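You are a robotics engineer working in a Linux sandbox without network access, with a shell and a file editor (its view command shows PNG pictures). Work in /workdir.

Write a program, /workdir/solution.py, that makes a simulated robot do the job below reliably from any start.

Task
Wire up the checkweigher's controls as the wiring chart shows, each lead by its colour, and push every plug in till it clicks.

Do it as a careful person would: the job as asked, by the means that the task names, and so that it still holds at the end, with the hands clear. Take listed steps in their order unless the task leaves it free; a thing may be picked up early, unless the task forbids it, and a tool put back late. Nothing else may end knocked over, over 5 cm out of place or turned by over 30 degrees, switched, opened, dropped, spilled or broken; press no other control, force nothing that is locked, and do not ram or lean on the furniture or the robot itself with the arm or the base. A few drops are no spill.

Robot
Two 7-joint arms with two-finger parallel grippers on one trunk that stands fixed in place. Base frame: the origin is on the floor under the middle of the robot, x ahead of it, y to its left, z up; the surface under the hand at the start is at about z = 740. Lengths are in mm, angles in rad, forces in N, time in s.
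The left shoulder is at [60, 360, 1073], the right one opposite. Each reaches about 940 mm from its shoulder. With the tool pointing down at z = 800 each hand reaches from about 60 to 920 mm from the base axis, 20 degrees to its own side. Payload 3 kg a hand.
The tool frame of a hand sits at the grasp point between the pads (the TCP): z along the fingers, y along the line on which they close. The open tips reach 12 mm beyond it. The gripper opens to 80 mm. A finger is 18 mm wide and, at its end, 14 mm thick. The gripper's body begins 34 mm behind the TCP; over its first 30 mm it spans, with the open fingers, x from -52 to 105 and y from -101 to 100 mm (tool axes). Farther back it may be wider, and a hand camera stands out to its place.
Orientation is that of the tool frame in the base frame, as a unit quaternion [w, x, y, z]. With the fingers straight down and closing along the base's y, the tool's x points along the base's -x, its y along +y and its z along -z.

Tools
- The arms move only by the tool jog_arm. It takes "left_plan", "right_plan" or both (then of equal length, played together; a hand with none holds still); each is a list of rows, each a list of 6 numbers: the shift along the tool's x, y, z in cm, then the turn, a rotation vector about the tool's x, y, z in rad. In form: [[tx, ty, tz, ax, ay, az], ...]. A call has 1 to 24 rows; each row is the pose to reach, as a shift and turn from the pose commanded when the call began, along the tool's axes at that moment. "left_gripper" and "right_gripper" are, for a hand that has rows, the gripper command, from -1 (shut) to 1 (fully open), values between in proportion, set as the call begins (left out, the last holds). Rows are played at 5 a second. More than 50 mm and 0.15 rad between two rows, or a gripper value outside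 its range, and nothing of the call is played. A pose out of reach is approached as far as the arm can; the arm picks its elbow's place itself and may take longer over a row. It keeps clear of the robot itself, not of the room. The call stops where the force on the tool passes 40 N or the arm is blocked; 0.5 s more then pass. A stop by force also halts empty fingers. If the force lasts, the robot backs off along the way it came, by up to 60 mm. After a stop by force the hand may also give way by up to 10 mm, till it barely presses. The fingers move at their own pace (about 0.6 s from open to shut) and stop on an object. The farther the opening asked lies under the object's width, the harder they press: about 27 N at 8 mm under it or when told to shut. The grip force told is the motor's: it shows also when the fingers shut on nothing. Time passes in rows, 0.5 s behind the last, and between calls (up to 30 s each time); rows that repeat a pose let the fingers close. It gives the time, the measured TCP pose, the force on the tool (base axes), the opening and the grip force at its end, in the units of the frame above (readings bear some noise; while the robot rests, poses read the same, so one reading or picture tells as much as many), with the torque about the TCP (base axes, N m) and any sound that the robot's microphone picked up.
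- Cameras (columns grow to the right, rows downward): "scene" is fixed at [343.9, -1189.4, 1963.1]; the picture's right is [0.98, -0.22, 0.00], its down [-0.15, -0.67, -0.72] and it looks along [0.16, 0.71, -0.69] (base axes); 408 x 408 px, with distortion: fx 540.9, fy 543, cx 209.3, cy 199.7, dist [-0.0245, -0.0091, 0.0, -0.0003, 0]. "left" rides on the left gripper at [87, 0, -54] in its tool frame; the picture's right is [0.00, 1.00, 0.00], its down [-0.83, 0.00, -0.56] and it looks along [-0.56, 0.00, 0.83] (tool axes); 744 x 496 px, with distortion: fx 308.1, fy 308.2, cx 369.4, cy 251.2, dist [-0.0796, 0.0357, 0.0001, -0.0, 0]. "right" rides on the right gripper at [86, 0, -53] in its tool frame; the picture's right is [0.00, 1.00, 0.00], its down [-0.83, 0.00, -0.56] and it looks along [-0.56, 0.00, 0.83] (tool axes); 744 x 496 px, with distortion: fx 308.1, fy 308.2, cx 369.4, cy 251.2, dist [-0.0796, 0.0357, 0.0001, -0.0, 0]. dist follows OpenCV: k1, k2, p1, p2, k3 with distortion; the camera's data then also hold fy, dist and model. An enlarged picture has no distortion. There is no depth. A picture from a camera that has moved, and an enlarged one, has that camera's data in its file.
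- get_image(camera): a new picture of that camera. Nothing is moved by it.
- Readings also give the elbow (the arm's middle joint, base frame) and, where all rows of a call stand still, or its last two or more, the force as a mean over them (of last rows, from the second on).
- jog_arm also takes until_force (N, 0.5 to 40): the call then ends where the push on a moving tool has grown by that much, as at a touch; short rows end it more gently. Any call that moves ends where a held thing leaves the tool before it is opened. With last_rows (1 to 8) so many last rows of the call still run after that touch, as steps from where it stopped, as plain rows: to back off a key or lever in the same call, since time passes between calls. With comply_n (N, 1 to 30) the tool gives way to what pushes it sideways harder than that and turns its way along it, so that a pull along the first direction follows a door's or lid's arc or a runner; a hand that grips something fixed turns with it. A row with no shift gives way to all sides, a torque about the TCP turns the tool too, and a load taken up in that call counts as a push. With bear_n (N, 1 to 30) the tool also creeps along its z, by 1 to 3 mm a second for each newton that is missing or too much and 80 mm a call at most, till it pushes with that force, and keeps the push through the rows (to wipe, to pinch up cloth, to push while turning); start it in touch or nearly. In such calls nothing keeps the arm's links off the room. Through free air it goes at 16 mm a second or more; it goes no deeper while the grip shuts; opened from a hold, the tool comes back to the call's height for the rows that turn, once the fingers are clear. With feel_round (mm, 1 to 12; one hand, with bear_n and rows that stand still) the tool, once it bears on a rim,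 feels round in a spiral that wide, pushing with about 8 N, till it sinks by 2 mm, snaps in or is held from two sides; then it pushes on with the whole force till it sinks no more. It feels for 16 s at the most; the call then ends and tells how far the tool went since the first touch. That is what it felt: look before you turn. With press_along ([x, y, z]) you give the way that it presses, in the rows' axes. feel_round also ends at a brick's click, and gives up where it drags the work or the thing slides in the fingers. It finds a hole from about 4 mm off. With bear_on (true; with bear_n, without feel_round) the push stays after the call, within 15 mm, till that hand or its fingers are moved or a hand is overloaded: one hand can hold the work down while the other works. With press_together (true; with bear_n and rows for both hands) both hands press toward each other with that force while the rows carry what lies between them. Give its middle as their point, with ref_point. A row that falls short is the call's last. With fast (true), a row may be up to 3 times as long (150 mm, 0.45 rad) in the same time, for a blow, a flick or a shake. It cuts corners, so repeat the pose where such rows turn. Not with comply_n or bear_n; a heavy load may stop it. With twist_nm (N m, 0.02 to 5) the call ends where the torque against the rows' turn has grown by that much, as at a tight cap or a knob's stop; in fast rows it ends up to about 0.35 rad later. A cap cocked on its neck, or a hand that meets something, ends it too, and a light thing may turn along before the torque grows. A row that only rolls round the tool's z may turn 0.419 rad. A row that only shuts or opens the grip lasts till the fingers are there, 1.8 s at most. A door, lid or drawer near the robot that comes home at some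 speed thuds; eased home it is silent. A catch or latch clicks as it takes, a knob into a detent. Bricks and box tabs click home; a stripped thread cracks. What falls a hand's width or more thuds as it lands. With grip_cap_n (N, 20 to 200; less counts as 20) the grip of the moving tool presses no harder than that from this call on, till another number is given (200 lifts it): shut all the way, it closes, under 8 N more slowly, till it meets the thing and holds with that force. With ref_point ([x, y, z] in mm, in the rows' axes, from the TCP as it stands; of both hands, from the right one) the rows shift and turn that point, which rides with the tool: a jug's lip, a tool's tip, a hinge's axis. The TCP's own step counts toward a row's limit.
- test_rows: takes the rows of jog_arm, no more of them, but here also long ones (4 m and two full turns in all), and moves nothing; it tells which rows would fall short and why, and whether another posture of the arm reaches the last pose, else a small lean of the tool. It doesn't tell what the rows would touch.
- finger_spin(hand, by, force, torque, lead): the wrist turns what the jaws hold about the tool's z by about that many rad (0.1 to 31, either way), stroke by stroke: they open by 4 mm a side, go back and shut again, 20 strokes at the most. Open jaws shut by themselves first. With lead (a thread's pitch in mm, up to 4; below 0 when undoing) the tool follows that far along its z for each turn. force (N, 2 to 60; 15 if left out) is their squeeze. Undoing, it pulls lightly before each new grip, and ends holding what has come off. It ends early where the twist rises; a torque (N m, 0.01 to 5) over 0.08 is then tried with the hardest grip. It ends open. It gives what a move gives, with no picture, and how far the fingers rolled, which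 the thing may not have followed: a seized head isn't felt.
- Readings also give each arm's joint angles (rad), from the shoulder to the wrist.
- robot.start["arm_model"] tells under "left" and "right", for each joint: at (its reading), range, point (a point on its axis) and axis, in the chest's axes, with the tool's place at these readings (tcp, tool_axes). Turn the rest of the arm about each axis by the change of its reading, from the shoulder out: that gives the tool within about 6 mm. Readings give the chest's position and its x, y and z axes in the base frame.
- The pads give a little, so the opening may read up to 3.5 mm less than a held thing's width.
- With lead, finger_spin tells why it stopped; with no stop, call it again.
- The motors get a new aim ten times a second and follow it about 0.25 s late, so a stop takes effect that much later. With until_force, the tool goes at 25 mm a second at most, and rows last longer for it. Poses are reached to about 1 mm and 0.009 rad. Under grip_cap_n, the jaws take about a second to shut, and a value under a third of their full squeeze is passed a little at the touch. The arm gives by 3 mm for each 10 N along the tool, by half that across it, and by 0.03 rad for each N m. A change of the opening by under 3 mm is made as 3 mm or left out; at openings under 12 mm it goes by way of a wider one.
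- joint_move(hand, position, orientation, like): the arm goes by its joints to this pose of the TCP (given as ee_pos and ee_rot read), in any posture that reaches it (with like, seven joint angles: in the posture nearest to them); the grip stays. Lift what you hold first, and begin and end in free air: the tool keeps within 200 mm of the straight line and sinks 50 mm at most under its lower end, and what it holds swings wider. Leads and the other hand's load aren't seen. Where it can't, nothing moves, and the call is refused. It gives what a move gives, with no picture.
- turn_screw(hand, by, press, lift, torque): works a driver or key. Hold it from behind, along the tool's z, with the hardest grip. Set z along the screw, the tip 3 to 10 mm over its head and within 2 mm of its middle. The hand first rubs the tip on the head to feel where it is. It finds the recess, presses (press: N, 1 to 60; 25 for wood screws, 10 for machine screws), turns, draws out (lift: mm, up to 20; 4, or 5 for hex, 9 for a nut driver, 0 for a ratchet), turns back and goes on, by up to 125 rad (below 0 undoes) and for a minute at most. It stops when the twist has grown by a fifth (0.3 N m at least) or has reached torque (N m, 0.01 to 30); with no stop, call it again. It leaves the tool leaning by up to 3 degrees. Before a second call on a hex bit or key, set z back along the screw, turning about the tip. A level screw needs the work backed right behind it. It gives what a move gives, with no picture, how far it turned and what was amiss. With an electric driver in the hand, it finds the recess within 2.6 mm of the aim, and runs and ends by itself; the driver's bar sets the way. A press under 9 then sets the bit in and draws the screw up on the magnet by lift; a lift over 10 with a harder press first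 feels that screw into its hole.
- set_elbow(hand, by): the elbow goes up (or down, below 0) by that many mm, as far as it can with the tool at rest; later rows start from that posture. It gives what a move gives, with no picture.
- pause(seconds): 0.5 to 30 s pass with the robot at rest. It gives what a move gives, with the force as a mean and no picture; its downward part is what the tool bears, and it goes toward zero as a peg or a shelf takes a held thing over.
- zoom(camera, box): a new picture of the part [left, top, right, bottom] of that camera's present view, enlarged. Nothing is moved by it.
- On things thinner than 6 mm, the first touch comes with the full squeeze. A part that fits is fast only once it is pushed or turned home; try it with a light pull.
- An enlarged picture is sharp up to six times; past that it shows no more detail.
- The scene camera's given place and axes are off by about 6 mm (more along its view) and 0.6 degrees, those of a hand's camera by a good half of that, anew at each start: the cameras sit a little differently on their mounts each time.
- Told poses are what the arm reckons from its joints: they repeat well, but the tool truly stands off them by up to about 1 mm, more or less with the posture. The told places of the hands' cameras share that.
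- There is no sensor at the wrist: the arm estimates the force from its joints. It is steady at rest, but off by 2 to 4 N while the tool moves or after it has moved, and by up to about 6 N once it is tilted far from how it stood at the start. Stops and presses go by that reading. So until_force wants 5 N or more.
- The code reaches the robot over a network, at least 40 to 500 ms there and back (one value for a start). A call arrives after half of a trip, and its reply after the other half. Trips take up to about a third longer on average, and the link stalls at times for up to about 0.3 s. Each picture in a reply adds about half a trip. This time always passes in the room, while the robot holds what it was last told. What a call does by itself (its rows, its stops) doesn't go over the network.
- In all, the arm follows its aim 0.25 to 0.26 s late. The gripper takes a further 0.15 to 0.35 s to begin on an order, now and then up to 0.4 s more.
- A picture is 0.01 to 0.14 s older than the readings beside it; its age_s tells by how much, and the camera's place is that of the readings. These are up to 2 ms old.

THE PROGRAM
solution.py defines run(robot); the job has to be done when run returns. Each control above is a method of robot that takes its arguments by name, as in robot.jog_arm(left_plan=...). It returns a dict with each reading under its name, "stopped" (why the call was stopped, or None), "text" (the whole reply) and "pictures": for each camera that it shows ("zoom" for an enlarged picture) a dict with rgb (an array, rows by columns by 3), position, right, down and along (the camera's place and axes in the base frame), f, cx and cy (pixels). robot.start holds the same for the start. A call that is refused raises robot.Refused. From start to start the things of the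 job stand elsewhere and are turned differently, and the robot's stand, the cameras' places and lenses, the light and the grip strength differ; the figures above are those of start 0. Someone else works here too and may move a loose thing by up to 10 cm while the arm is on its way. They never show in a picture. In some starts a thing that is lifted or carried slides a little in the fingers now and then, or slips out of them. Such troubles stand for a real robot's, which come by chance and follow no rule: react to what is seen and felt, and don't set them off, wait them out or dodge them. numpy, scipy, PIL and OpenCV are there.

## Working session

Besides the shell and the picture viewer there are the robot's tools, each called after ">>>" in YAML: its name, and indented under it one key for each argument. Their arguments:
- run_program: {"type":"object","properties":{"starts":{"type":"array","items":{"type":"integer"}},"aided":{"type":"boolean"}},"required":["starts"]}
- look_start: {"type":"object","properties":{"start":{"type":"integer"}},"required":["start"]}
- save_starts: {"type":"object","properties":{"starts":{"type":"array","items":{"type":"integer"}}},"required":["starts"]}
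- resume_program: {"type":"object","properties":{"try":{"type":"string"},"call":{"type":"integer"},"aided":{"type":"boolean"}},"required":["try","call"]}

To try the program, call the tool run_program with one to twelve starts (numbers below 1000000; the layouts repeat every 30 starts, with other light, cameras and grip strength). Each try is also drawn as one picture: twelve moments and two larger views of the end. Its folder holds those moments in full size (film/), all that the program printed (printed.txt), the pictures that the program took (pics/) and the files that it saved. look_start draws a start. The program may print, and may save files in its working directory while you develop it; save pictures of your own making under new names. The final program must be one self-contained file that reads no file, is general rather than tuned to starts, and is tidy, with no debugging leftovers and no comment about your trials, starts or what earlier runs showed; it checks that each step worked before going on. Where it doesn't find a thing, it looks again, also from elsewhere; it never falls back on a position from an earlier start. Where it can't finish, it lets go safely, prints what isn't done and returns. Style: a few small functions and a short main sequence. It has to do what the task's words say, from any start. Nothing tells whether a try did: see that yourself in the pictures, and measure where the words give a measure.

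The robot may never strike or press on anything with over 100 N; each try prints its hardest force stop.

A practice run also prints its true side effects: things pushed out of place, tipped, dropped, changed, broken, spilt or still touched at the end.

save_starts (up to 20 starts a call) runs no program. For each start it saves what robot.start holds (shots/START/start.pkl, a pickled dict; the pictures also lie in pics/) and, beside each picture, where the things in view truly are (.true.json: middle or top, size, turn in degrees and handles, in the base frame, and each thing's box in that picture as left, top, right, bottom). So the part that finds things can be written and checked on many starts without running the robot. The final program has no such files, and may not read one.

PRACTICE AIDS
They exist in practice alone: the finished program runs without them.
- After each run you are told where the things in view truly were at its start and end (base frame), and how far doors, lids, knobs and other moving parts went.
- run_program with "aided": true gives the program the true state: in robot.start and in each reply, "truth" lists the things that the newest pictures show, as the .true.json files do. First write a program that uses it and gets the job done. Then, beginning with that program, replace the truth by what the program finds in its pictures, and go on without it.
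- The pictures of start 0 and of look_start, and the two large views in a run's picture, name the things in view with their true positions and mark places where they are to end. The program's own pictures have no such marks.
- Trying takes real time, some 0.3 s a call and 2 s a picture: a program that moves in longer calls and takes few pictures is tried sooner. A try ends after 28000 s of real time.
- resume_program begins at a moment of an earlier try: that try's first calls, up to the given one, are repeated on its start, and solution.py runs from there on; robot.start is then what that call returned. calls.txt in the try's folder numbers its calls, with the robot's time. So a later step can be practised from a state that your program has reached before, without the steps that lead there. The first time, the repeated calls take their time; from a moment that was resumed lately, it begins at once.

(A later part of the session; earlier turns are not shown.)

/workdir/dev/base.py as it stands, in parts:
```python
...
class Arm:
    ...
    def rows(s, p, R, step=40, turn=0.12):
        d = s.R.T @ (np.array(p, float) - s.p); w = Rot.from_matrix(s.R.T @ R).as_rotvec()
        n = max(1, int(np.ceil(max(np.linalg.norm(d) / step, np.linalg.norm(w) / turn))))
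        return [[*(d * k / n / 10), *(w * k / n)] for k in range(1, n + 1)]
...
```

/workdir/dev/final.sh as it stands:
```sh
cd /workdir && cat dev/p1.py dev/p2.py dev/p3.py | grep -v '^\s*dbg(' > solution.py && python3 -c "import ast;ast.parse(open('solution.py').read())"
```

```bash
cd /workdir && for f in p1 p2 p3; do cp dev/$f.py dev/${f}_v11.py; done; cat dev/rec.py; python3 dev/sm.py 33 34 36 55 56 58 66 86 | cut -c1-190
```

```text
_run = run
LOG, OUT = [], []


def dbg(*items):
    def text(x):
        if isinstance(x, np.ndarray): return "[" + " ".join(f"{v:.1f}" for v in x) + "]"
        if isinstance(x, (float, np.floating)): return f"{x:.2f}"
        return str(x)
    OUT.append(" ".join([f"#{len(LOG) - 1}", *map(text, items)]))


def run(robot):
    import pickle
    LOG.append(("start", {}, robot.start))

    class Rec:
        start, Refused = robot.start, robot.Refused

        def __getattr__(self, name):
            def call(**kw):
                r = getattr(robot, name)(**kw)
                keep = dict(r)
                if r.get("pictures"):
                    keep["pictures"] = {k: dict(p, rgb=cv2.imencode(".jpg", p["rgb"], [1, 97])[1]) for k, p in r["pictures"].items()}
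                LOG.append((name, dict(kw), keep))
                heard = [l for l in r["text"].splitlines() if l.startswith("heard")]
                if (heard and heard != ["heard: snap"]) or r.get("stopped") or "out of reach" in r["text"]:
                    dbg("   !", heard, (r.get("stopped") or "")[:170], "OUT OF REACH" * ("out of reach" in r["text"]))
                return r
            return call
    try:
        _run(Rec())
    finally:
        open("dbg.txt", "w").write("\n".join(OUT) + "\n")
        pickle.dump(LOG, open("log.pkl", "wb"))
===== 033_start34 #332 
#162   close [-128.8 -56.1] 17.19 0.52 room 3.69  <red port 3 right>
#164    ! on top: black  <red port 3 right>
#208    ! []  OUT OF REACH  <black port 5 right>
#218   close [-128.8 -56.5] 17.69 0.46 room 4.30  <red port 3 right>
#220   tow True 260.00 [-233.4 -76.0] [-321.5 5.5] PLAN 23.60 110.00 120 -50 [-228.2 -50.8] -20.94 30.64 16.14 16.14 
#227   towed [1.7 1.8 2.6] 2.80 [-0.2 -0.7 -0.2]  <red port 3 right>
#238   close [-223.6 -40.8] -30.20 0.58 room 32.66  <red port 3 right>
#259   close [-197.2 -100.1] -18.19 0.51 room 4.14  <red belt encoder right>
#261   tow True 260.00 [-240.6 -78.7] [-264.9 -110.5] PLAN 27.59 50.00 40 90 [-240.4 -158.1] -57.81 33.30 22.22 22.22 
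#267   towed [0.7 1.6 2.5] 2.80 [1.0 -1.3 -1.6]  <red belt encoder right>
#277   close [-218.1 -138.2] -60.06 0.58 room 1.13  <red belt encoder right>
#279   tow True 260.00 [-247.2 -86.4] [-244.5 3.6] PLAN 31.02 60.00 90 -30 [-237.7 -56.2] -83.62 28.57 21.95 21.95 
#285   towed [0.8 1.1 2.2] 3.10 [-0.9 -0.4 -0.8]  <red belt encoder right>
#295   close [-230.9 -54.8] -74.75 0.64 room 27.84  <red belt encoder right>
===== 033_start36 #374 
#133    ! []  OUT OF REACH  <yellow photo eye left>
#142   close [-119.5 195.6] -25.51 0.55 room 0.89  <yellow port 2 left>
#144   tow True 260.00 [-152.7 213.2] [-187.6 248.9] PLAN 11.36 40.00 50 -20 [-161.5 218.1] -46.84 30.31 19.78 19.78 
#160   close [-156.9 208.5] -51.55 0.58 room 20.66  <yellow port 2 left>
#177    ! []  OUT OF REACH  <yellow port 2 left>
#188   close [-98.4 -27.2] 31.42 0.53 room 3.77  <red port 3 left>
#190   tow True 260.00 [-235.3 -73.7] [-283.0 68.6] PLAN 62.15 150.00 150 -80 [-186.5 -35.9] -20.18 11.82 16.43 16.43 
#212   close [-181.8 -50.5] -50.27 0.50 room 0.00  <red port 3 left>
#214    ! on top: black  <red port 3 left>
#268   close [-179.1 -53.8] -49.43 0.53 room 0.00  <red port 3 left>
#270   tow True 215.00 [-203.1 -22.8] [-242.1 22.9] PLAN 10.22 40.00 60 0 [-215.9 -7.8] -49.43 28.64 19.73 19.73 
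#276   towed [0.8 -1.1 2.3] 2.90 [1.8 1.1 1.0]  <red port 3 left>
#291   close [-181.9 -6.6] -27.91 0.53 room 44.02  <red port 3 left>
#293   tow True 165.00 [-215.8 11.8] [-243.1 24.2] PLAN 5.40 40.00 30 0 [-206.8 7.0] -25.27 53.01 54.86 54.86 
#299   towed [0.2 -0.1 2.3] 2.90 [0.1 0.0 1.6]  <red port 3 left>
#314   close [-198.6 12.3] -18.58 0.55 room 56.12  <red port 3 left>
#366  check port 3 [-0.9 0.1 0.0] 1.04 0.44 red 
===== 033_start55 #323 
#138   close [-109.4 187.7] -20.67 0.47 room 4.36  <yellow port 2 left>
#140   tow True 260.00 [-162.0 210.2] [-217.4 253.0] PLAN 14.70 60.00 70 -10 [-177.6 208.1] -49.92 25.31 17.67 17.67 
#156   close [-171.1 200.5] -53.94 0.62 room 18.12  <yellow port 2 left>
#180   close [-66.3 -21.4] -13.32 0.55 room 7.45  <red port 3 right>
#182   tow True 260.00 [-102.0 -12.1] [-149.0 5.0] PLAN 8.40 40.00 50 -10 [-110.7 -7.3] -17.53 26.87 21.10 21.10 
#201   close [-113.2 -4.2] -14.45 0.51 room 28.76  <red port 3 left>
#246   close [-190.0 -162.7] -22.82 0.47 room 1.92  <black port 5 right>
#248   tow True 155.00 [-235.0 -145.7] [-284.2 -154.8] PLAN 11.00 50.00 50 30 [-234.0 -155.9] -1.12 26.74 18.86 18.86 
#265   close [-236.9 -156.7] -1.67 0.58 room 30.74  <black port 5 right>
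#286   close [-206.0 -256.8] -67.08 0.62 room 68.04  <black warning beacon right>
===== 033_start56 #310 
#138   close [-105.2 184.8] -21.83 0.45 room 1.56  <yellow port 2 left>
#140   tow True 260.00 [-166.5 212.1] [-202.7 272.1] PLAN 16.11 70.00 70 -30 [-158.5 217.5] -46.71 27.88 21.52 21.52 
#156   close [-163.2 215.6] -51.48 0.58 room 29.07  <yellow port 2 left>
#180   close [-128.8 -184.7] 9.68 0.58 room 0.00  <red belt encoder right>
#182    ! on top: black  <red belt encoder right>
#255   close [-61.1 -180.2] 7.72 0.43 room 0.46  <red belt encoder right>
#257   tow True 245.00 [-174.2 -169.6] [-231.5 -187.6] PLAN 177.30 120.00 60 50 [-121.0 -212.9] -33.57 30.77 7.05 7.05 
#260    ! [] stopped in row 3 (right hand): the force on the tool changed by as much as was asked; the commanded pose now lies on the row's line, as far along as the tool  <red belt encoder 
#273   close [-107.2 -208.6] -8.48 0.61 room 21.81  <red belt encoder right>
===== 033_start58 #372 
#138   close [-75.1 202.4] 23.64 0.54 room 2.73  <yellow port 2 left>
#140   tow True 260.00 [-215.0 192.0] [-274.9 196.3] PLAN 24.86 150.00 60 30 [-138.0 149.0] -38.03 25.01 22.33 22.33 
#156   close [-140.6 168.2] -45.37 0.57 room 9.53  <yellow port 2 left>
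#160   grasp [1.5 0.8 2.4] 13.50 [3.3 0.8 5.5]  <yellow port 2 left>
#165   held [-1.1 0.6 -2.2] -1.25 0.60 13.20 yellow  <yellow port 2 left>
#180   close [-160.4 -78.2] 10.68 0.55 room 0.00  <red port 3 right>
#182    ! on top: black  <red port 3 right>
#186  seen black [-96.8 -160.7] -4.71 0.63 0.31 
#189   close [-89.0 -162.4] -19.47 0.54 room 0.07  <black port 5 right>
#191   tow True 260.00 [-133.5 -146.6] [-148.7 -120.7] PLAN 106.93 50.00 30 -40 [-107.9 -150.0] -35.66 11.62 10.95 10.95 
#197   towed [-0.4 -0.6 2.2] 3.00 [-0.3 0.5 1.5]  <black port 5 right>
#208   close [-107.7 -147.2] -28.18 0.52 room 7.38  <black port 5 right>
#210   tow True 260.00 [-140.4 -129.0] [-148.3 -100.1] PLAN 39.79 40.00 30 -50 [-122.6 -131.0] -50.20 21.55 15.98 15.98 
#227   close [-115.3 -125.4] -31.84 0.58 room 20.25  <black port 5 right>
#270   close [-161.5 -67.6] 16.86 0.51 room 1.85  <red port 3 right>
#272   tow True 260.00 [-239.7 -106.3] [-327.1 -154.8] PLAN 20.88 90.00 100 0 [-248.1 -111.6] 28.32 27.75 17.80 17.80 
#289   close [-277.2 -84.1] 74.38 0.59 room 48.35  <red port 3 right>
#310   close [-144.8 -146.1] 75.05 0.51 room 1.42  <red belt encoder right>
#312   tow True 260.00 [-202.0 -194.2] [-227.4 -178.2] PLAN 10.00 100.00 30 10 [-127.3 -218.4] -15.79 30.95 18.09 18.09 
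#328   close [-135.0 -197.8] -6.70 0.54 room 11.49  <red belt encoder right>
#363  check load cell [-1.8 0.1 0.0] -0.01 0.51 green 
#367    ! pushed again load cell 1.82 True 0.45 [-26.6 2.4 8.2] 13.20  <red belt encoder right>
===== 033_start66 #375 
#133    ! []  OUT OF REACH  <yellow photo eye left>
#142   close [-118.0 193.5] -29.02 0.55 room 0.00  <yellow port 2 left>
#144   tow True 260.00 [-150.5 212.1] [-183.2 249.9] PLAN 11.15 40.00 50 -20 [-156.0 220.3] -45.96 29.21 17.21 17.21 
#150   towed [-1.0 -0.1 4.4] 3.00 [-0.4 0.6 -0.8]  <yellow port 2 left>
#160   close [-155.8 213.1] -49.84 0.60 room 24.11  <yellow port 2 left>
#177    ! []  OUT OF REACH  <yellow port 2 left>
#188   close [-84.8 -33.3] 24.71 0.44 room 0.83  <red port 3 left>
#190   tow True 260.00 [-226.8 -58.9] [-274.1 83.4] PLAN 53.26 150.00 150 -70 [-183.3 -28.7] -27.92 16.15 15.49 15.49 
#197   towed [2.3 -0.9 2.9] 2.80 [-0.8 -1.4 -0.6]  <red port 3 left>
#212   close [-179.0 -47.1] -53.18 0.50 room 0.38  <red port 3 left>
#214   tow True 260.00 [-197.2 -12.4] [-260.9 51.3] PLAN 13.16 40.00 90 10 [-233.5 22.1] -46.81 27.87 19.51 19.51 
#220   towed [1.8 -0.4 2.9] 3.00 [-0.9 0.0 -0.9]  <red port 3 left>
#235   close [-198.0 35.4] -14.41 0.57 room 40.57  <red port 3 left>
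#258   close [-169.7 -72.4] -25.31 0.57 room 0.00  <red belt encoder right>
#260   tow True 260.00 [-211.9 -48.9] [-247.0 -0.2] PLAN 18.42 50.00 60 -20 [-225.9 -46.0] -63.43 30.40 18.62 18.62 
#266   towed [-0.4 0.0 2.3] 3.00 [0.7 -1.1 -0.7]  <red belt encoder right>
#276   close [-228.5 -67.9] -74.65 0.63 room 15.03  <red belt encoder right>
#298   close [-152.6 -171.4] 5.90 0.43 room 0.00  <black port 5 right>
#300   tow True 185.00 [-200.1 -176.2] [-257.9 -192.5] PLAN 10.00 50.00 60 10 [-208.8 -181.6] 12.65 26.77 16.08 16.08 
#306   towed [0.2 -0.3 2.2] 2.80 [0.8 -0.8 -0.4]  <black port 5 right>
#317   close [-212.0 -182.1] 12.22 0.58 room 30.29  <black port 5 right>
#355  check warning beacon [-0.8 0.4 0.0] -0.23 0.47 black 
===== 033_start86 #308 
#138   close [-109.8 187.5] -21.00 0.51 room 4.25  <yellow port 2 left>
#140   tow True 260.00 [-162.7 208.7] [-211.0 259.3] PLAN 15.04 60.00 70 -20 [-170.9 214.7] -48.91 29.09 16.61 16.61 
#156   close [-168.9 208.9] -51.76 0.62 room 24.64  <yellow port 2 left>
#180   close [-128.5 -184.6] 9.39 0.55 room 0.00  <red belt encoder right>
#182    ! on top: black  <red belt encoder right>
#253   close [-61.7 -185.5] 5.42 0.51 room 4.69  <red belt encoder right>
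#255   tow True 250.00 [-138.0 -185.5] [-147.5 -224.3] PLAN 162.69 80.00 40 90 [-81.3 -223.6] -23.59 30.52 8.71 8.71 
#271   close [-71.0 -232.1] -9.68 0.58 room 37.52  <red belt encoder right>
```

```bash
cd /workdir && sh dev/final.sh && wc -l solution.py && (python3 -m pyflakes solution.py 2>&1 || true) && awk '{ if (length($0) > 130) print FILENAME": "FNR": "length($0) }' solution.py; grep -n "dbg\|open(\|truth" solution.py; cp solution.py dev/final_v2.py
```

```text
902 solution.py
python3.13: No module named pyflakes
```

>>> run_program:
  starts: [120,121,123,125,128,129,130,131,132,138,139,140]

```text
start 120: the program ran to its end; ended at 455 s after 283 calls; force stops 0; side effects: none; picture: runs/034_start120/film.png
truly, at the start (base frame, mm): green lead middle [502.0, 148.0, 743.0]; green plug middle [630.0, 182.0, 747.0], turned -96.0 degrees; green plug middle [622.0, 98.0, 747.0], turned -95.0 degrees; yellow lead middle [476.0, 249.0, 743.0]; yellow plug middle [585.0, 320.0, 747.0], turned -75.0 degrees; yellow plug middle [607.0, 240.0, 747.0], turned -80.0 degrees; red lead middle [530.0, -123.0, 743.0]; red plug middle [658.0, -93.0, 747.0], turned -95.0 degrees; red plug middle [650.0, -176.0, 747.0], turned -95.0 degrees; blue lead middle [558.0, 16.0, 743.0]; blue plug middle [684.0, 51.0, 747.0], turned -93.0 degrees; blue plug middle [680.0, -33.0, 747.0], turned -93.0 degrees; black lead middle [535.0, -332.0, 743.0]; black plug middle [638.0, -251.0, 747.0], turned -71.0 degrees; black plug middle [666.0, -330.0, 747.0], turned -71.0 degrees
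truly, at the end (base frame, mm): green lead middle [623.0, 162.0, 758.0]; green plug middle [745.0, 215.0, 780.0], turned -90.0 degrees; green plug middle [745.0, 114.0, 780.0], turned -90.0 degrees; yellow lead middle [635.0, 195.0, 763.0]; yellow plug middle [745.0, 315.0, 780.0], turned -90.0 degrees; yellow plug middle [745.0, 72.0, 780.0], turned -90.0 degrees; red lead middle [641.0, -105.0, 761.0]; red plug middle [745.0, -240.0, 780.0], turned -90.0 degrees; blue lead middle [624.0, -79.0, 757.0]; blue plug middle [745.0, -12.0, 780.0], turned -90.0 degrees; black lead middle [641.0, -189.0, 762.0]; black plug middle [745.0, -325.0, 780.0], turned -90.0 degrees

start 121: the program ran to its end; ended at 662 s after 351 calls; force stops 0; side effects: none; picture: runs/034_start121/film.png
truly, at the start (base frame, mm): green lead middle [440.0, 109.0, 743.0]; green plug middle [577.0, 133.0, 747.0], turned -92.0 degrees; green plug middle [550.0, 63.0, 747.0], turned -92.0 degrees; yellow lead middle [495.0, 223.0, 743.0]; yellow plug middle [597.0, 306.0, 747.0], turned -70.0 degrees; yellow plug middle [626.0, 228.0, 747.0], turned -70.0 degrees; red lead middle [465.0, -170.0, 743.0]; red plug middle [585.0, -117.0, 747.0], turned -85.0 degrees; red plug middle [593.0, -201.0, 747.0], turned -85.0 degrees; blue lead middle [492.0, -8.0, 743.0]; blue plug middle [622.0, 13.0, 747.0], turned -101.0 degrees; blue plug middle [607.0, -70.0, 747.0], turned -98.0 degrees; black lead middle [443.0, -315.0, 743.0]; black plug middle [567.0, -272.0, 747.0], turned -90.0 degrees; black plug middle [567.0, -356.0, 747.0], turned -90.0 degrees
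truly, at the end (base frame, mm): green lead middle [573.0, 115.0, 758.0]; green plug middle [695.0, 165.0, 780.0], turned -90.0 degrees; green plug middle [695.0, 64.0, 780.0], turned -90.0 degrees; yellow lead middle [585.0, 143.0, 763.0]; yellow plug middle [695.0, 265.0, 780.0], turned -90.0 degrees; yellow plug middle [695.0, 22.0, 780.0], turned -90.0 degrees; red lead middle [591.0, -155.0, 761.0]; red plug middle [695.0, -290.0, 780.0], turned -90.0 degrees; blue lead middle [575.0, -129.0, 758.0]; blue plug middle [695.0, -200.0, 780.0], turned -90.0 degrees; black lead middle [591.0, -239.0, 762.0]; black plug middle [695.0, -375.0, 780.0], turned -90.0 degrees

start 123: the program ran to its end; ended at 702 s after 376 calls; force stops 0; side effects: none; picture: runs/034_start123/film.png
truly, at the start (base frame, mm): green lead middle [414.0, -32.0, 744.0]; green plug middle [544.0, 11.0, 747.0], turned -88.0 degrees; green plug middle [533.0, -78.0, 747.0], turned -90.0 degrees; yellow lead middle [497.0, 248.0, 743.0]; yellow plug middle [628.0, 247.0, 747.0], turned -109.0 degrees; yellow plug middle [601.0, 167.0, 747.0], turned -109.0 degrees; red lead middle [483.0, -260.0, 743.0]; red plug middle [586.0, -179.0, 747.0], turned -71.0 degrees; red plug middle [615.0, -258.0, 747.0], turned -70.0 degrees; blue lead middle [490.0, -65.0, 743.0]; blue plug middle [615.0, -27.0, 747.0], turned -92.0 degrees; blue plug middle [613.0, -111.0, 747.0], turned -91.0 degrees; black lead middle [438.0, -317.0, 745.0]; black plug middle [568.0, -329.0, 748.0], turned -109.0 degrees; black plug middle [538.0, -404.0, 747.0], turned -115.0 degrees; wiring chart middle [903.0, -168.0, 873.0], turned -89.0 degrees
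truly, at the end (base frame, mm): green lead middle [573.0, 66.0, 758.0]; green plug middle [695.0, 115.0, 779.0], turned -90.0 degrees; green plug middle [695.0, 14.0, 780.0], turned -90.0 degrees; yellow lead middle [585.0, 94.0, 763.0]; yellow plug middle [695.0, 215.0, 780.0], turned -90.0 degrees; yellow plug middle [695.0, -28.0, 780.0], turned -90.0 degrees; red lead middle [592.0, -202.0, 761.0]; red plug middle [695.0, -340.0, 780.0], turned -90.0 degrees; blue lead middle [574.0, -179.0, 758.0]; blue plug middle [695.0, -112.0, 780.0], turned -90.0 degrees; blue plug middle [695.0, -250.0, 780.0], turned -91.0 degrees; black lead middle [591.0, -288.0, 762.0]; black plug middle [695.0, -425.0, 780.0], turned -91.0 degrees

start 125: the program ran to its end; ended at 554 s after 313 calls; force stops 0; side effects: none; picture: runs/034_start125/film.png
truly, at the start (base frame, mm): green lead middle [519.0, 112.0, 744.0]; green plug middle [647.0, 141.0, 747.0], turned -96.0 degrees; green plug middle [639.0, 58.0, 747.0], turned -96.0 degrees; yellow lead middle [533.0, 233.0, 743.0]; yellow plug middle [656.0, 278.0, 747.0], turned -88.0 degrees; yellow plug middle [658.0, 194.0, 747.0], turned -88.0 degrees; red lead middle [496.0, -112.0, 743.0]; red plug middle [590.0, -21.0, 747.0], turned -64.0 degrees; red plug middle [626.0, -96.0, 747.0], turned -64.0 degrees; blue lead middle [560.0, 66.0, 743.0]; blue plug middle [685.0, 107.0, 747.0], turned -90.0 degrees; blue plug middle [684.0, 23.0, 747.0], turned -90.0 degrees; black lead middle [543.0, -247.0, 743.0]; black plug middle [654.0, -177.0, 747.0], turned -76.0 degrees; black plug middle [674.0, -259.0, 747.0], turned -76.0 degrees; wiring chart middle [980.0, 193.0, 873.0], turned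 -82.0 degrees
truly, at the end (base frame, mm): green lead middle [623.0, 212.0, 757.0]; green plug middle [744.0, 265.0, 779.0], turned -90.0 degrees; green plug middle [745.0, 164.0, 780.0], turned -90.0 degrees; yellow lead middle [635.0, 242.0, 759.0]; yellow plug middle [745.0, 365.0, 780.0], turned -90.0 degrees; yellow plug middle [744.0, 122.0, 779.0], turned -90.0 degrees; red lead middle [641.0, -56.0, 761.0]; red plug middle [745.0, 80.0, 780.0], turned -90.0 degrees; red plug middle [745.0, -190.0, 780.0], turned -90.0 degrees; blue lead middle [625.0, -30.0, 758.0]; blue plug middle [745.0, 38.0, 780.0], turned -90.0 degrees; blue plug middle [745.0, -100.0, 780.0], turned -90.0 degrees; black lead middle [641.0, -139.0, 762.0]; black plug middle [745.0, -275.0, 780.0], turned -90.0 degrees

start 128: the program ran to its end; ended at 559 s after 348 calls; force stops 0; side effects: none; picture: runs/034_start128/film.png
truly, at the start (base frame, mm): green lead middle [469.0, 182.0, 743.0]; green plug middle [600.0, 189.0, 747.0], turned -106.0 degrees; green plug middle [578.0, 108.0, 747.0], turned -106.0 degrees; yellow lead middle [453.0, 297.0, 743.0]; yellow plug middle [583.0, 320.0, 747.0], turned -99.0 degrees; yellow plug middle [570.0, 237.0, 747.0], turned -99.0 degrees; red lead middle [422.0, -94.0, 744.0]; red plug middle [522.0, -8.0, 747.0], turned -66.0 degrees; red plug middle [552.0, -85.0, 747.0], turned -67.0 degrees; blue lead middle [497.0, -40.0, 743.0]; blue plug middle [604.0, 35.0, 747.0], turned -73.0 degrees; blue plug middle [629.0, -46.0, 747.0], turned -73.0 degrees; black lead middle [399.0, -179.0, 744.0]; black plug middle [527.0, -209.0, 747.0], turned -115.0 degrees; black plug middle [489.0, -271.0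, 747.0], turned -121.0 degrees
truly, at the end (base frame, mm): green lead middle [573.0, 163.0, 759.0]; green plug middle [695.0, 215.0, 780.0], turned -90.0 degrees; green plug middle [695.0, 114.0, 780.0], turned -90.0 degrees; yellow lead middle [584.0, 193.0, 764.0]; yellow plug middle [695.0, 315.0, 780.0], turned -90.0 degrees; yellow plug middle [695.0, 72.0, 780.0], turned -90.0 degrees; red lead middle [590.0, -105.0, 764.0]; red plug middle [695.0, 30.0, 780.0], turned -90.0 degrees; red plug middle [695.0, -240.0, 780.0], turned -90.0 degrees; blue lead middle [575.0, -78.0, 757.0]; blue plug middle [695.0, -12.0, 780.0], turned -90.0 degrees; blue plug middle [695.0, -150.0, 780.0], turned -90.0 degrees; black lead middle [591.0, -189.0, 761.0]; black plug middle [695.0, -54.0, 780.0], turned -90.0 degrees; black plug middle [695.0, -325.0, 780.0], turned -90.0 degrees

start 129: the program ran to its end; ended at 627 s after 356 calls; force stops 0; side effects: none; picture: runs/034_start129/film.png
truly, at the start (base frame, mm): green lead middle [481.0, 139.0, 743.0]; green plug middle [600.0, 193.0, 747.0], turned -84.0 degrees; green plug middle [608.0, 110.0, 747.0], turned -84.0 degrees; yellow lead middle [483.0, 248.0, 743.0]; yellow plug middle [579.0, 337.0, 747.0], turned -66.0 degrees; yellow plug middle [613.0, 260.0, 747.0], turned -66.0 degrees; red lead middle [423.0, -72.0, 744.0]; red plug middle [544.0, -55.0, 748.0], turned -111.0 degrees; red plug middle [545.0, -136.0, 747.0], turned -97.0 degrees; blue lead middle [493.0, 16.0, 745.0]; blue plug middle [621.0, 55.0, 747.0], turned -88.0 degrees; blue plug middle [614.0, -27.0, 747.0], turned -91.0 degrees; black lead middle [473.0, -310.0, 743.0]; black plug middle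 [576.0, -229.0, 747.0], turned -70.0 degrees; black plug middle [604.0, -308.0, 747.0], turned -70.0 degrees
truly, at the end (base frame, mm): green lead middle [573.0, 162.0, 759.0]; green plug middle [695.0, 215.0, 780.0], turned -90.0 degrees; green plug middle [695.0, 114.0, 780.0], turned -90.0 degrees; yellow lead middle [585.0, 194.0, 763.0]; yellow plug middle [695.0, 315.0, 780.0], turned -90.0 degrees; yellow plug middle [695.0, 72.0, 780.0], turned -90.0 degrees; red lead middle [592.0, -103.0, 761.0]; red plug middle [695.0, 30.0, 780.0], turned -90.0 degrees; red plug middle [695.0, -240.0, 780.0], turned -90.0 degrees; blue lead middle [574.0, -80.0, 758.0]; blue plug middle [695.0, -12.0, 780.0], turned -90.0 degrees; blue plug middle [695.0, -150.0, 780.0], turned -90.0 degrees; black lead middle [591.0, -189.0, 762.0]; black plug middle [695.0, -54.0, 780.0], turned -90.0 degrees; black plug middle [695.0, -325.0, 780.0], turned -90.0 degrees

start 130: the program ran to its end; ended at 711 s after 375 calls; force stops 0; side effects: none; picture: runs/034_start130/film.png
truly, at the start (base frame, mm): green lead middle [508.0, 122.0, 743.0]; green plug middle [624.0, 183.0, 747.0], turned -81.0 degrees; green plug middle [638.0, 101.0, 747.0], turned -81.0 degrees; yellow lead middle [493.0, 297.0, 743.0]; yellow plug middle [621.0, 327.0, 747.0], turned -96.0 degrees; yellow plug middle [613.0, 244.0, 747.0], turned -96.0 degrees; red lead middle [527.0, -93.0, 743.0]; red plug middle [658.0, -91.0, 747.0], turned -108.0 degrees; red plug middle [632.0, -171.0, 747.0], turned -108.0 degrees; blue lead middle [523.0, 11.0, 743.0]; blue plug middle [647.0, 54.0, 747.0], turned -89.0 degrees; blue plug middle [648.0, -30.0, 747.0], turned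 -89.0 degrees; black lead middle [553.0, -302.0, 743.0]; black plug middle [675.0, -255.0, 747.0], turned -88.0 degrees; black plug middle [679.0, -339.0, 747.0], turned -88.0 degrees
truly, at the end (base frame, mm): green lead middle [623.0, 161.0, 759.0]; green plug middle [745.0, 215.0, 780.0], turned -90.0 degrees; green plug middle [745.0, 114.0, 780.0], turned -90.0 degrees; yellow lead middle [635.0, 195.0, 763.0]; yellow plug middle [745.0, 315.0, 780.0], turned -90.0 degrees; yellow plug middle [745.0, 72.0, 780.0], turned -90.0 degrees; red lead middle [640.0, -108.0, 762.0]; red plug middle [745.0, 30.0, 780.0], turned -90.0 degrees; red plug middle [745.0, -240.0, 780.0], turned -90.0 degrees; blue lead middle [637.0, -107.0, 765.0]; blue plug middle [745.0, -12.0, 779.0], turned -89.0 degrees; blue plug middle [744.0, -150.0, 780.0], turned -90.0 degrees; black lead middle [640.0, -188.0, 765.0]; black plug middle [745.0, -54.0, 780.0], turned -90.0 degrees; black plug middle [745.0, -325.0, 780.0], turned -90.0 degrees

start 131: the program ran to its end; ended at 598 s after 344 calls; force stops 0; side effects: none; picture: runs/034_start131/film.png
truly, at the start (base frame, mm): green lead middle [391.0, 103.0, 744.0]; green plug middle [518.0, 120.0, 747.0], turned -103.0 degrees; green plug middle [506.0, 35.0, 747.0], turned -101.0 degrees; yellow lead middle [403.0, 203.0, 744.0]; yellow plug middle [523.0, 267.0, 747.0], turned -80.0 degrees; yellow plug middle [527.0, 186.0, 747.0], turned -78.0 degrees; red lead middle [394.0, -31.0, 744.0]; red plug middle [521.0, -37.0, 747.0], turned -114.0 degrees; red plug middle [497.0, -119.0, 747.0], turned -112.0 degrees; blue lead middle [462.0, -35.0, 743.0]; blue plug middle [587.0,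 4.0, 747.0], turned -91.0 degrees; blue plug middle [587.0, -80.0, 747.0], turned -90.0 degrees; black lead middle [448.0, -205.0, 743.0]; black plug middle [579.0, -188.0, 747.0], turned -102.0 degrees; black plug middle [562.0, -271.0, 747.0], turned -102.0 degrees
truly, at the end (base frame, mm): green lead middle [523.0, 114.0, 759.0]; green plug middle [645.0, 165.0, 780.0], turned -90.0 degrees; green plug middle [645.0, 64.0, 780.0], turned -90.0 degrees; yellow lead middle [535.0, 142.0, 760.0]; yellow plug middle [645.0, 265.0, 780.0], turned -90.0 degrees; yellow plug middle [645.0, 22.0, 780.0], turned -90.0 degrees; red lead middle [541.0, -154.0, 762.0]; red plug middle [645.0, -290.0, 780.0], turned -90.0 degrees; black lead middle [540.0, -239.0, 764.0]; black plug middle [645.0, -375.0, 780.0], turned -90.0 degrees

start 132: the program ran to its end; ended at 799 s after 415 calls; force stops 0; side effects: none; picture: runs/034_start132/film.png
truly, at the start (base frame, mm): green lead middle [418.0, 48.0, 743.0]; green plug middle [526.0, 122.0, 747.0], turned -74.0 degrees; green plug middle [549.0, 41.0, 747.0], turned -74.0 degrees; yellow lead middle [418.0, 193.0, 743.0]; yellow plug middle [521.0, 275.0, 747.0], turned -70.0 degrees; yellow plug middle [549.0, 195.0, 747.0], turned -70.0 degrees; red lead middle [436.0, -170.0, 743.0]; red plug middle [560.0, -128.0, 747.0], turned -90.0 degrees; red plug middle [561.0, -212.0, 747.0], turned -90.0 degrees; blue lead middle [446.0, -60.0, 743.0]; blue plug middle [568.0, -13.0, 747.0], turned -87.0 degrees; blue plug middle [572.0, -96.0, 747.0], turned -87.0 degrees; black lead middle [415.0, -337.0, 743.0]; black plug middle [528.0, -270.0, 747.0], turned -78.0 degrees; black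 plug middle [545.0, -352.0, 747.0], turned -78.0 degrees; wiring chart middle [859.0, -158.0, 873.0], turned -89.0 degrees
truly, at the end (base frame, mm): green lead middle [523.0, 112.0, 759.0]; green plug middle [645.0, 165.0, 780.0], turned -90.0 degrees; green plug middle [645.0, 64.0, 780.0], turned -90.0 degrees; yellow lead middle [535.0, 144.0, 763.0]; yellow plug middle [645.0, 265.0, 780.0], turned -90.0 degrees; yellow plug middle [645.0, 22.0, 780.0], turned -90.0 degrees; red lead middle [544.0, -157.0, 759.0]; red plug middle [645.0, -20.0, 780.0], turned -90.0 degrees; red plug middle [645.0, -290.0, 780.0], turned -90.0 degrees; blue lead middle [548.0, -165.0, 765.0]; blue plug middle [645.0, -62.0, 780.0], turned -90.0 degrees; blue plug middle [645.0, -200.0, 780.0], turned -90.0 degrees; black lead middle [541.0, -239.0, 760.0]; black plug middle [645.0, -104.0, 780.0], turned -90.0 degrees; black plug middle [645.0, -375.0, 780.0], turned -90.0 degrees

start 138: the program ran to its end; ended at 581 s after 313 calls; force stops 0; side effects: none; picture: runs/034_start138/film.png
truly, at the start (base frame, mm): green lead middle [522.0, 235.0, 743.0]; green plug middle [644.0, 283.0, 747.0], turned -87.0 degrees; green plug middle [648.0, 199.0, 747.0], turned -87.0 degrees; yellow lead middle [542.0, 430.0, 743.0]; yellow plug middle [673.0, 432.0, 747.0], turned -108.0 degrees; yellow plug middle [647.0, 352.0, 747.0], turned -108.0 degrees; red lead middle [551.0, -51.0, 743.0]; red plug middle [667.0, 11.0, 747.0], turned -80.0 degrees; red plug middle [681.0, -71.0, 747.0], turned -80.0 degrees; blue lead middle [526.0, 77.0, 743.0]; blue plug middle [632.0, 155.0, 747.0], turned -72.0 degrees; blue plug middle [657.0, 75.0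, 747.0], turned -72.0 degrees; black lead middle [517.0, -218.0, 743.0]; black plug middle [624.0, -142.0, 747.0], turned -74.0 degrees; black plug middle [648.0, -223.0, 747.0], turned -74.0 degrees
truly, at the end (base frame, mm): green lead middle [623.0, 261.0, 758.0]; green plug middle [745.0, 315.0, 779.0], turned -90.0 degrees; green plug middle [745.0, 214.0, 780.0], turned -90.0 degrees; yellow lead middle [635.0, 294.0, 763.0]; yellow plug middle [745.0, 415.0, 780.0], turned -90.0 degrees; yellow plug middle [745.0, 172.0, 779.0], turned -90.0 degrees; red lead middle [641.0, -6.0, 760.0]; red plug middle [744.0, 130.0, 779.0], turned -90.0 degrees; red plug middle [745.0, -140.0, 780.0], turned -90.0 degrees; blue lead middle [625.0, 20.0, 757.0]; blue plug middle [745.0, 88.0, 780.0], turned -90.0 degrees; blue plug middle [745.0, -50.0, 780.0], turned -90.0 degrees; black lead middle [641.0, -89.0, 762.0]; black plug middle [745.0, 46.0, 780.0], turned -90.0 degrees; black plug middle [745.0, -225.0, 780.0], turned -90.0 degrees

start 139: the program ran to its end; ended at 653 s after 390 calls; force stops 0; side effects: none; picture: runs/034_start139/film.png
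truly, at the start (base frame, mm): green lead middle [530.0, 201.0, 743.0]; green plug middle [654.0, 243.0, 747.0], turned -90.0 degrees; green plug middle [654.0, 159.0, 747.0], turned -90.0 degrees; yellow lead middle [535.0, 351.0, 743.0]; yellow plug middle [666.0, 363.0, 747.0], turned -104.0 degrees; yellow plug middle [646.0, 281.0, 747.0], turned -104.0 degrees; red lead middle [488.0, -12.0, 743.0]; red plug middle [605.0, 48.0, 747.0], turned -81.0 degrees; red plug middle [617.0, -35.0, 747.0], turned -82.0 degrees; blue lead middle [546.0, 75.0, 744.0]; blue plug middle [668.0, 125.0, 747.0], turned -86.0 degrees; blue plug middle [673.0, 41.0, 747.0], turned -86.0 degrees; black lead middle [473.0, -251.0, 743.0]; black plug middle [566.0, -158.0, 747.0], turned -64.0 degrees; black plug middle [603.0, -233.0, 747.0], turned -64.0 degrees
truly, at the end (base frame, mm): green lead middle [623.0, 211.0, 759.0]; green plug middle [745.0, 265.0, 780.0], turned -90.0 degrees; green plug middle [745.0, 164.0, 780.0], turned -90.0 degrees; yellow lead middle [635.0, 244.0, 763.0]; yellow plug middle [745.0, 365.0, 780.0], turned -90.0 degrees; yellow plug middle [745.0, 122.0, 780.0], turned -90.0 degrees; red lead middle [643.0, -58.0, 763.0]; red plug middle [745.0, 80.0, 780.0], turned -90.0 degrees; red plug middle [745.0, -190.0, 780.0], turned -90.0 degrees; blue lead middle [626.0, -29.0, 755.0]; blue plug middle [745.0, 38.0, 780.0], turned -90.0 degrees; blue plug middle [744.0, -100.0, 779.0], turned -90.0 degrees; black lead middle [641.0, -139.0, 762.0]; black plug middle [745.0, -4.0, 780.0], turned -90.0 degrees; black plug middle [745.0, -275.0, 780.0], turned -90.0 degrees

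start 140: the program ran to its end; ended at 492 s after 287 calls; force stops 0; side effects: none; picture: runs/034_start140/film.png
truly, at the start (base frame, mm): green lead middle [423.0, 224.0, 743.0]; green plug middle [554.0, 205.0, 747.0], turned -114.0 degrees; green plug middle [515.0, 131.0, 748.0], turned -117.0 degrees; yellow lead middle [387.0, 396.0, 746.0]; yellow plug middle [473.0, 439.0, 748.0], turned 134.0 degrees; yellow plug middle [521.0, 388.0, 747.0], turned 77.0 degrees; red lead middle [425.0, -60.0, 743.0]; red plug middle [537.0, 8.0, 747.0], turned -77.0 degrees; red plug middle [555.0, -74.0, 747.0], turned -77.0 degrees; blue lead middle [459.0, 103.0, 743.0]; blue plug middle [581.0, 134.0, 747.0], turned -90.0 degrees; blue plug middle [581.0, 50.0, 747.0], turned -90.0 degrees; black lead middle [418.0, -183.0, 743.0]; black plug middle [540.0, -136.0, 747.0], turned -88.0 degrees; black plug middle [543.0, -220.0, 747.0], turned -88.0 degrees
truly, at the end (base frame, mm): green lead middle [522.0, 267.0, 760.0]; green plug middle [645.0, 315.0, 780.0], turned -90.0 degrees; green plug middle [645.0, 214.0, 780.0], turned -90.0 degrees; yellow lead middle [538.0, 298.0, 767.0]; yellow plug middle [645.0, 415.0, 780.0], turned -90.0 degrees; yellow plug middle [645.0, 172.0, 780.0], turned 90.0 degrees; red lead middle [541.0, -5.0, 760.0]; red plug middle [645.0, 130.0, 780.0], turned -90.0 degrees; red plug middle [645.0, -140.0, 780.0], turned -90.0 degrees; blue lead middle [527.0, 29.0, 758.0]; blue plug middle [645.0, 88.0, 780.0], turned -90.0 degrees; blue plug middle [645.0, -50.0, 780.0], turned -90.0 degrees; black lead middle [541.0, -89.0, 762.0]; black plug middle [645.0, 46.0, 780.0], turned -90.0 degrees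; black plug middle [645.0, -225.0, 780.0], turned -90.0 degrees
```

```bash
cd /workdir && cmp solution.py dev/final_v2.py && for d in runs/034_*; do echo "$d: printed=[$(cat $d/printed.txt | head -5)] snaps=$(grep -c -i snap $d/calls.txt)"; done; ls runs/034_start120 runs/034_start120/film; head -30 runs/034_start120/calls.txt; cat dev/pp.py
```

```text
runs/034_start120: printed=[] snaps=0
runs/034_start121: printed=[] snaps=0
runs/034_start123: printed=[] snaps=0
runs/034_start125: printed=[] snaps=0
runs/034_start128: printed=[] snaps=0
runs/034_start129: printed=[] snaps=0
runs/034_start130: printed=[] snaps=0
runs/034_start131: printed=[] snaps=0
runs/034_start132: printed=[] snaps=0
runs/034_start138: printed=[] snaps=0
runs/034_start139: printed=[] snaps=0
runs/034_start140: printed=[] snaps=0
runs/034_start120:
calls.txt
film
film.png
pics
printed.txt
solution.py

runs/034_start120/film:
00_0s.png
01_38s.png
02_64s.png
03_87s.png
04_112s.png
05_132s.png
06_171s.png
07_203s.png
08_256s.png
09_320s.png
10_375s.png
11_455s.png
1 0.8 s jog_arm
2 3.6 s jog_arm
3 6.4 s jog_arm
4 6.5 s get_image
5 21.1 s jog_arm
6 21.2 s get_image
7 23.6 s jog_arm
8 23.7 s get_image
9 25.9 s jog_arm
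10 26.0 s get_image
11 28.5 s jog_arm
12 28.6 s get_image
13 38.5 s jog_arm
14 41.0 s jog_arm
15 45.3 s jog_arm
16 45.4 s get_image
17 47.8 s jog_arm
18 47.9 s get_image
19 50.4 s jog_arm
20 50.5 s get_image
21 52.9 s jog_arm
22 53.0 s get_image
23 64.3 s jog_arm
24 64.4 s get_image
25 64.8 s zoom
26 66.0 s zoom
27 69.2 s jog_arm
28 69.3 s get_image
29 69.8 s zoom
30 74.0 s jog_arm
# python3 dev/pp.py RUN:START i j k ... : pictures (pics/ numbering), upright
import sys,glob,cv2,numpy as np
a,b=sys.argv[1].split(':'); d=glob.glob(f'/workdir/runs/{int(a):03d}_start{b}')[0]
ims=[]
for i in map(int,sys.argv[2:]):
    f=glob.glob(f'{d}/pics/{i:03d}_*.png')[0]
    im=cv2.imread(f)[::-1,::-1]
    im=cv2.resize(im,None,fx=440/im.shape[0],fy=440/im.shape[0],interpolation=cv2.INTER_AREA); cv2.putText(im,str(i),(5,20),0,.7,(255,0,255),2); ims.append(im)
rows=[[]]
for im in ims:
    if sum(x.shape[1] for x in rows[-1])+im.shape[1]>1800: rows.append([])
    rows[-1].append(im)
rows=[np.hstack(r) for r in rows]; W=max(r.shape[1] for r in rows)
cv2.imwrite('v/a.png',np.vstack([np.pad(r,((0,0),(0,W-r.shape[1]),(0,0))) for r in rows]))
```

View /workdir/runs/034_start131/film.png

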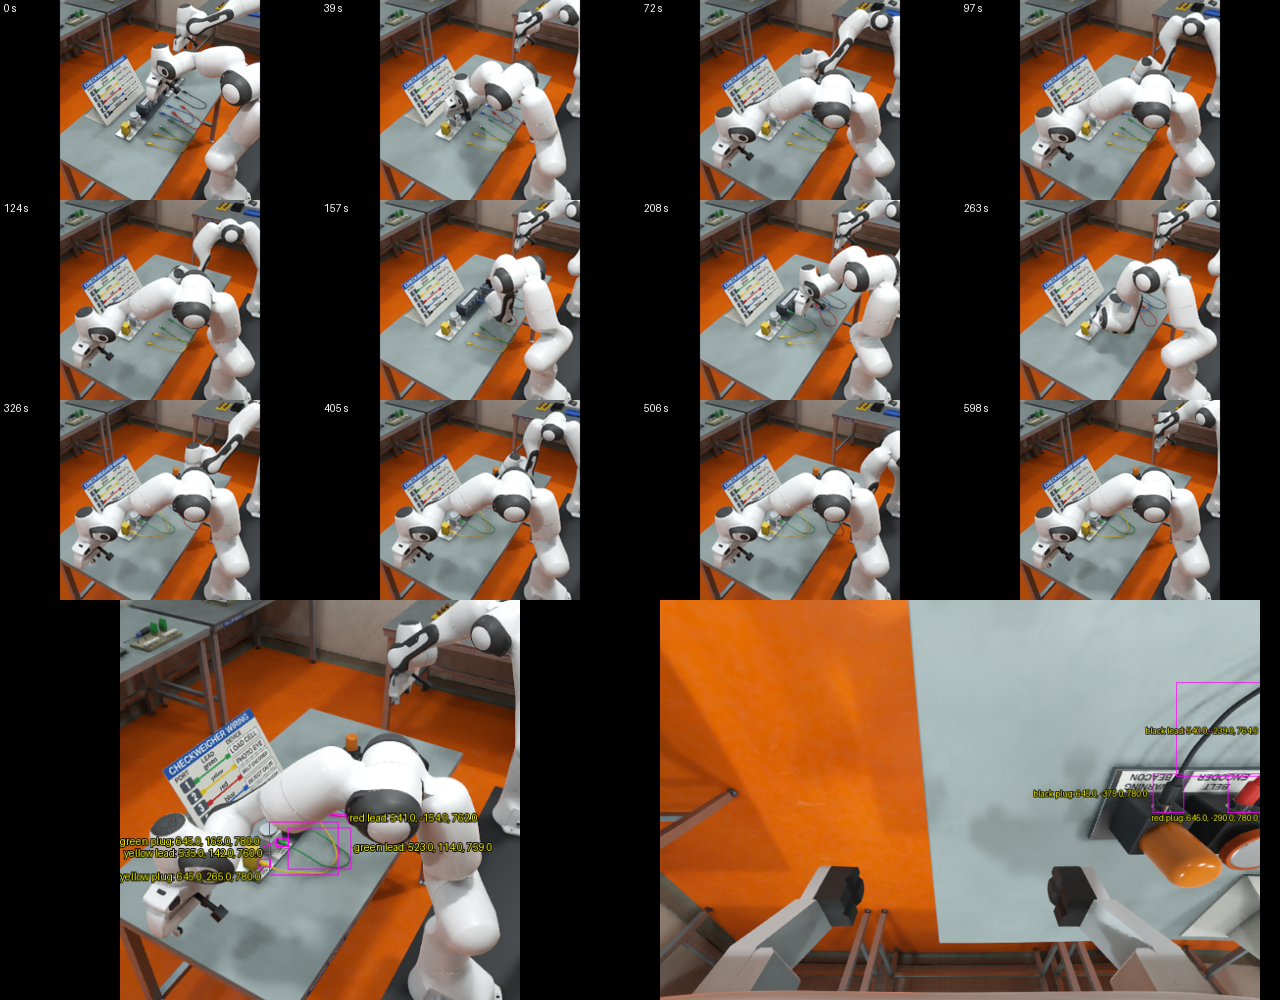

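```bash
cd /workdir && ls runs/034_start131/pics | tail -30; cat > dev/endshots.py <<'E'
# python3 dev/endshots.py RUN start... : the last zooms of each try, one row per try
import sys,glob,cv2,numpy as np
run=int(sys.argv[1]); rows=[]
for s in sys.argv[2:]:
    d=f'/workdir/runs/{run:03d}_start{s}'
    fs=sorted(glob.glob(d+'/pics/*.png'))
    tail=[]
    for f in fs[::-1]:
        if 'zoom' not in f: break
        tail.append(f)
    n=len(tail); tail=tail[:10]
    ims=[cv2.resize(cv2.imread(f)[::-1,::-1],(176,176),interpolation=cv2.INTER_AREA) for f in tail]
    row=np.ascontiguousarray(np.hstack(ims)); row=np.pad(row,((0,2),(0,1760-row.shape[1]),(0,0)))
    cv2.putText(row,f'{s} ({n})',(3,16),0,.55,(255,0,255),2); rows.append(row)
cv2.imwrite('/workdir/v/a.png',np.vstack(rows))
E
python3 dev/endshots.py 34 120 121 123 131
```

```text
343_zoom.json
343_zoom.png
345_right.json
345_right.png
346_zoom.json
346_zoom.png
355_right.json
355_right.png
356_zoom.json
356_zoom.png
365_zoom.json
365_zoom.png
367_zoom.json
367_zoom.png
369_zoom.json
369_zoom.png
371_zoom.json
371_zoom.png
373_zoom.json
373_zoom.png
375_zoom.json
375_zoom.png
377_zoom.json
377_zoom.png
381_zoom.json
381_zoom.png
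383_zoom.json
383_zoom.png
386_zoom.json
386_zoom.png
```

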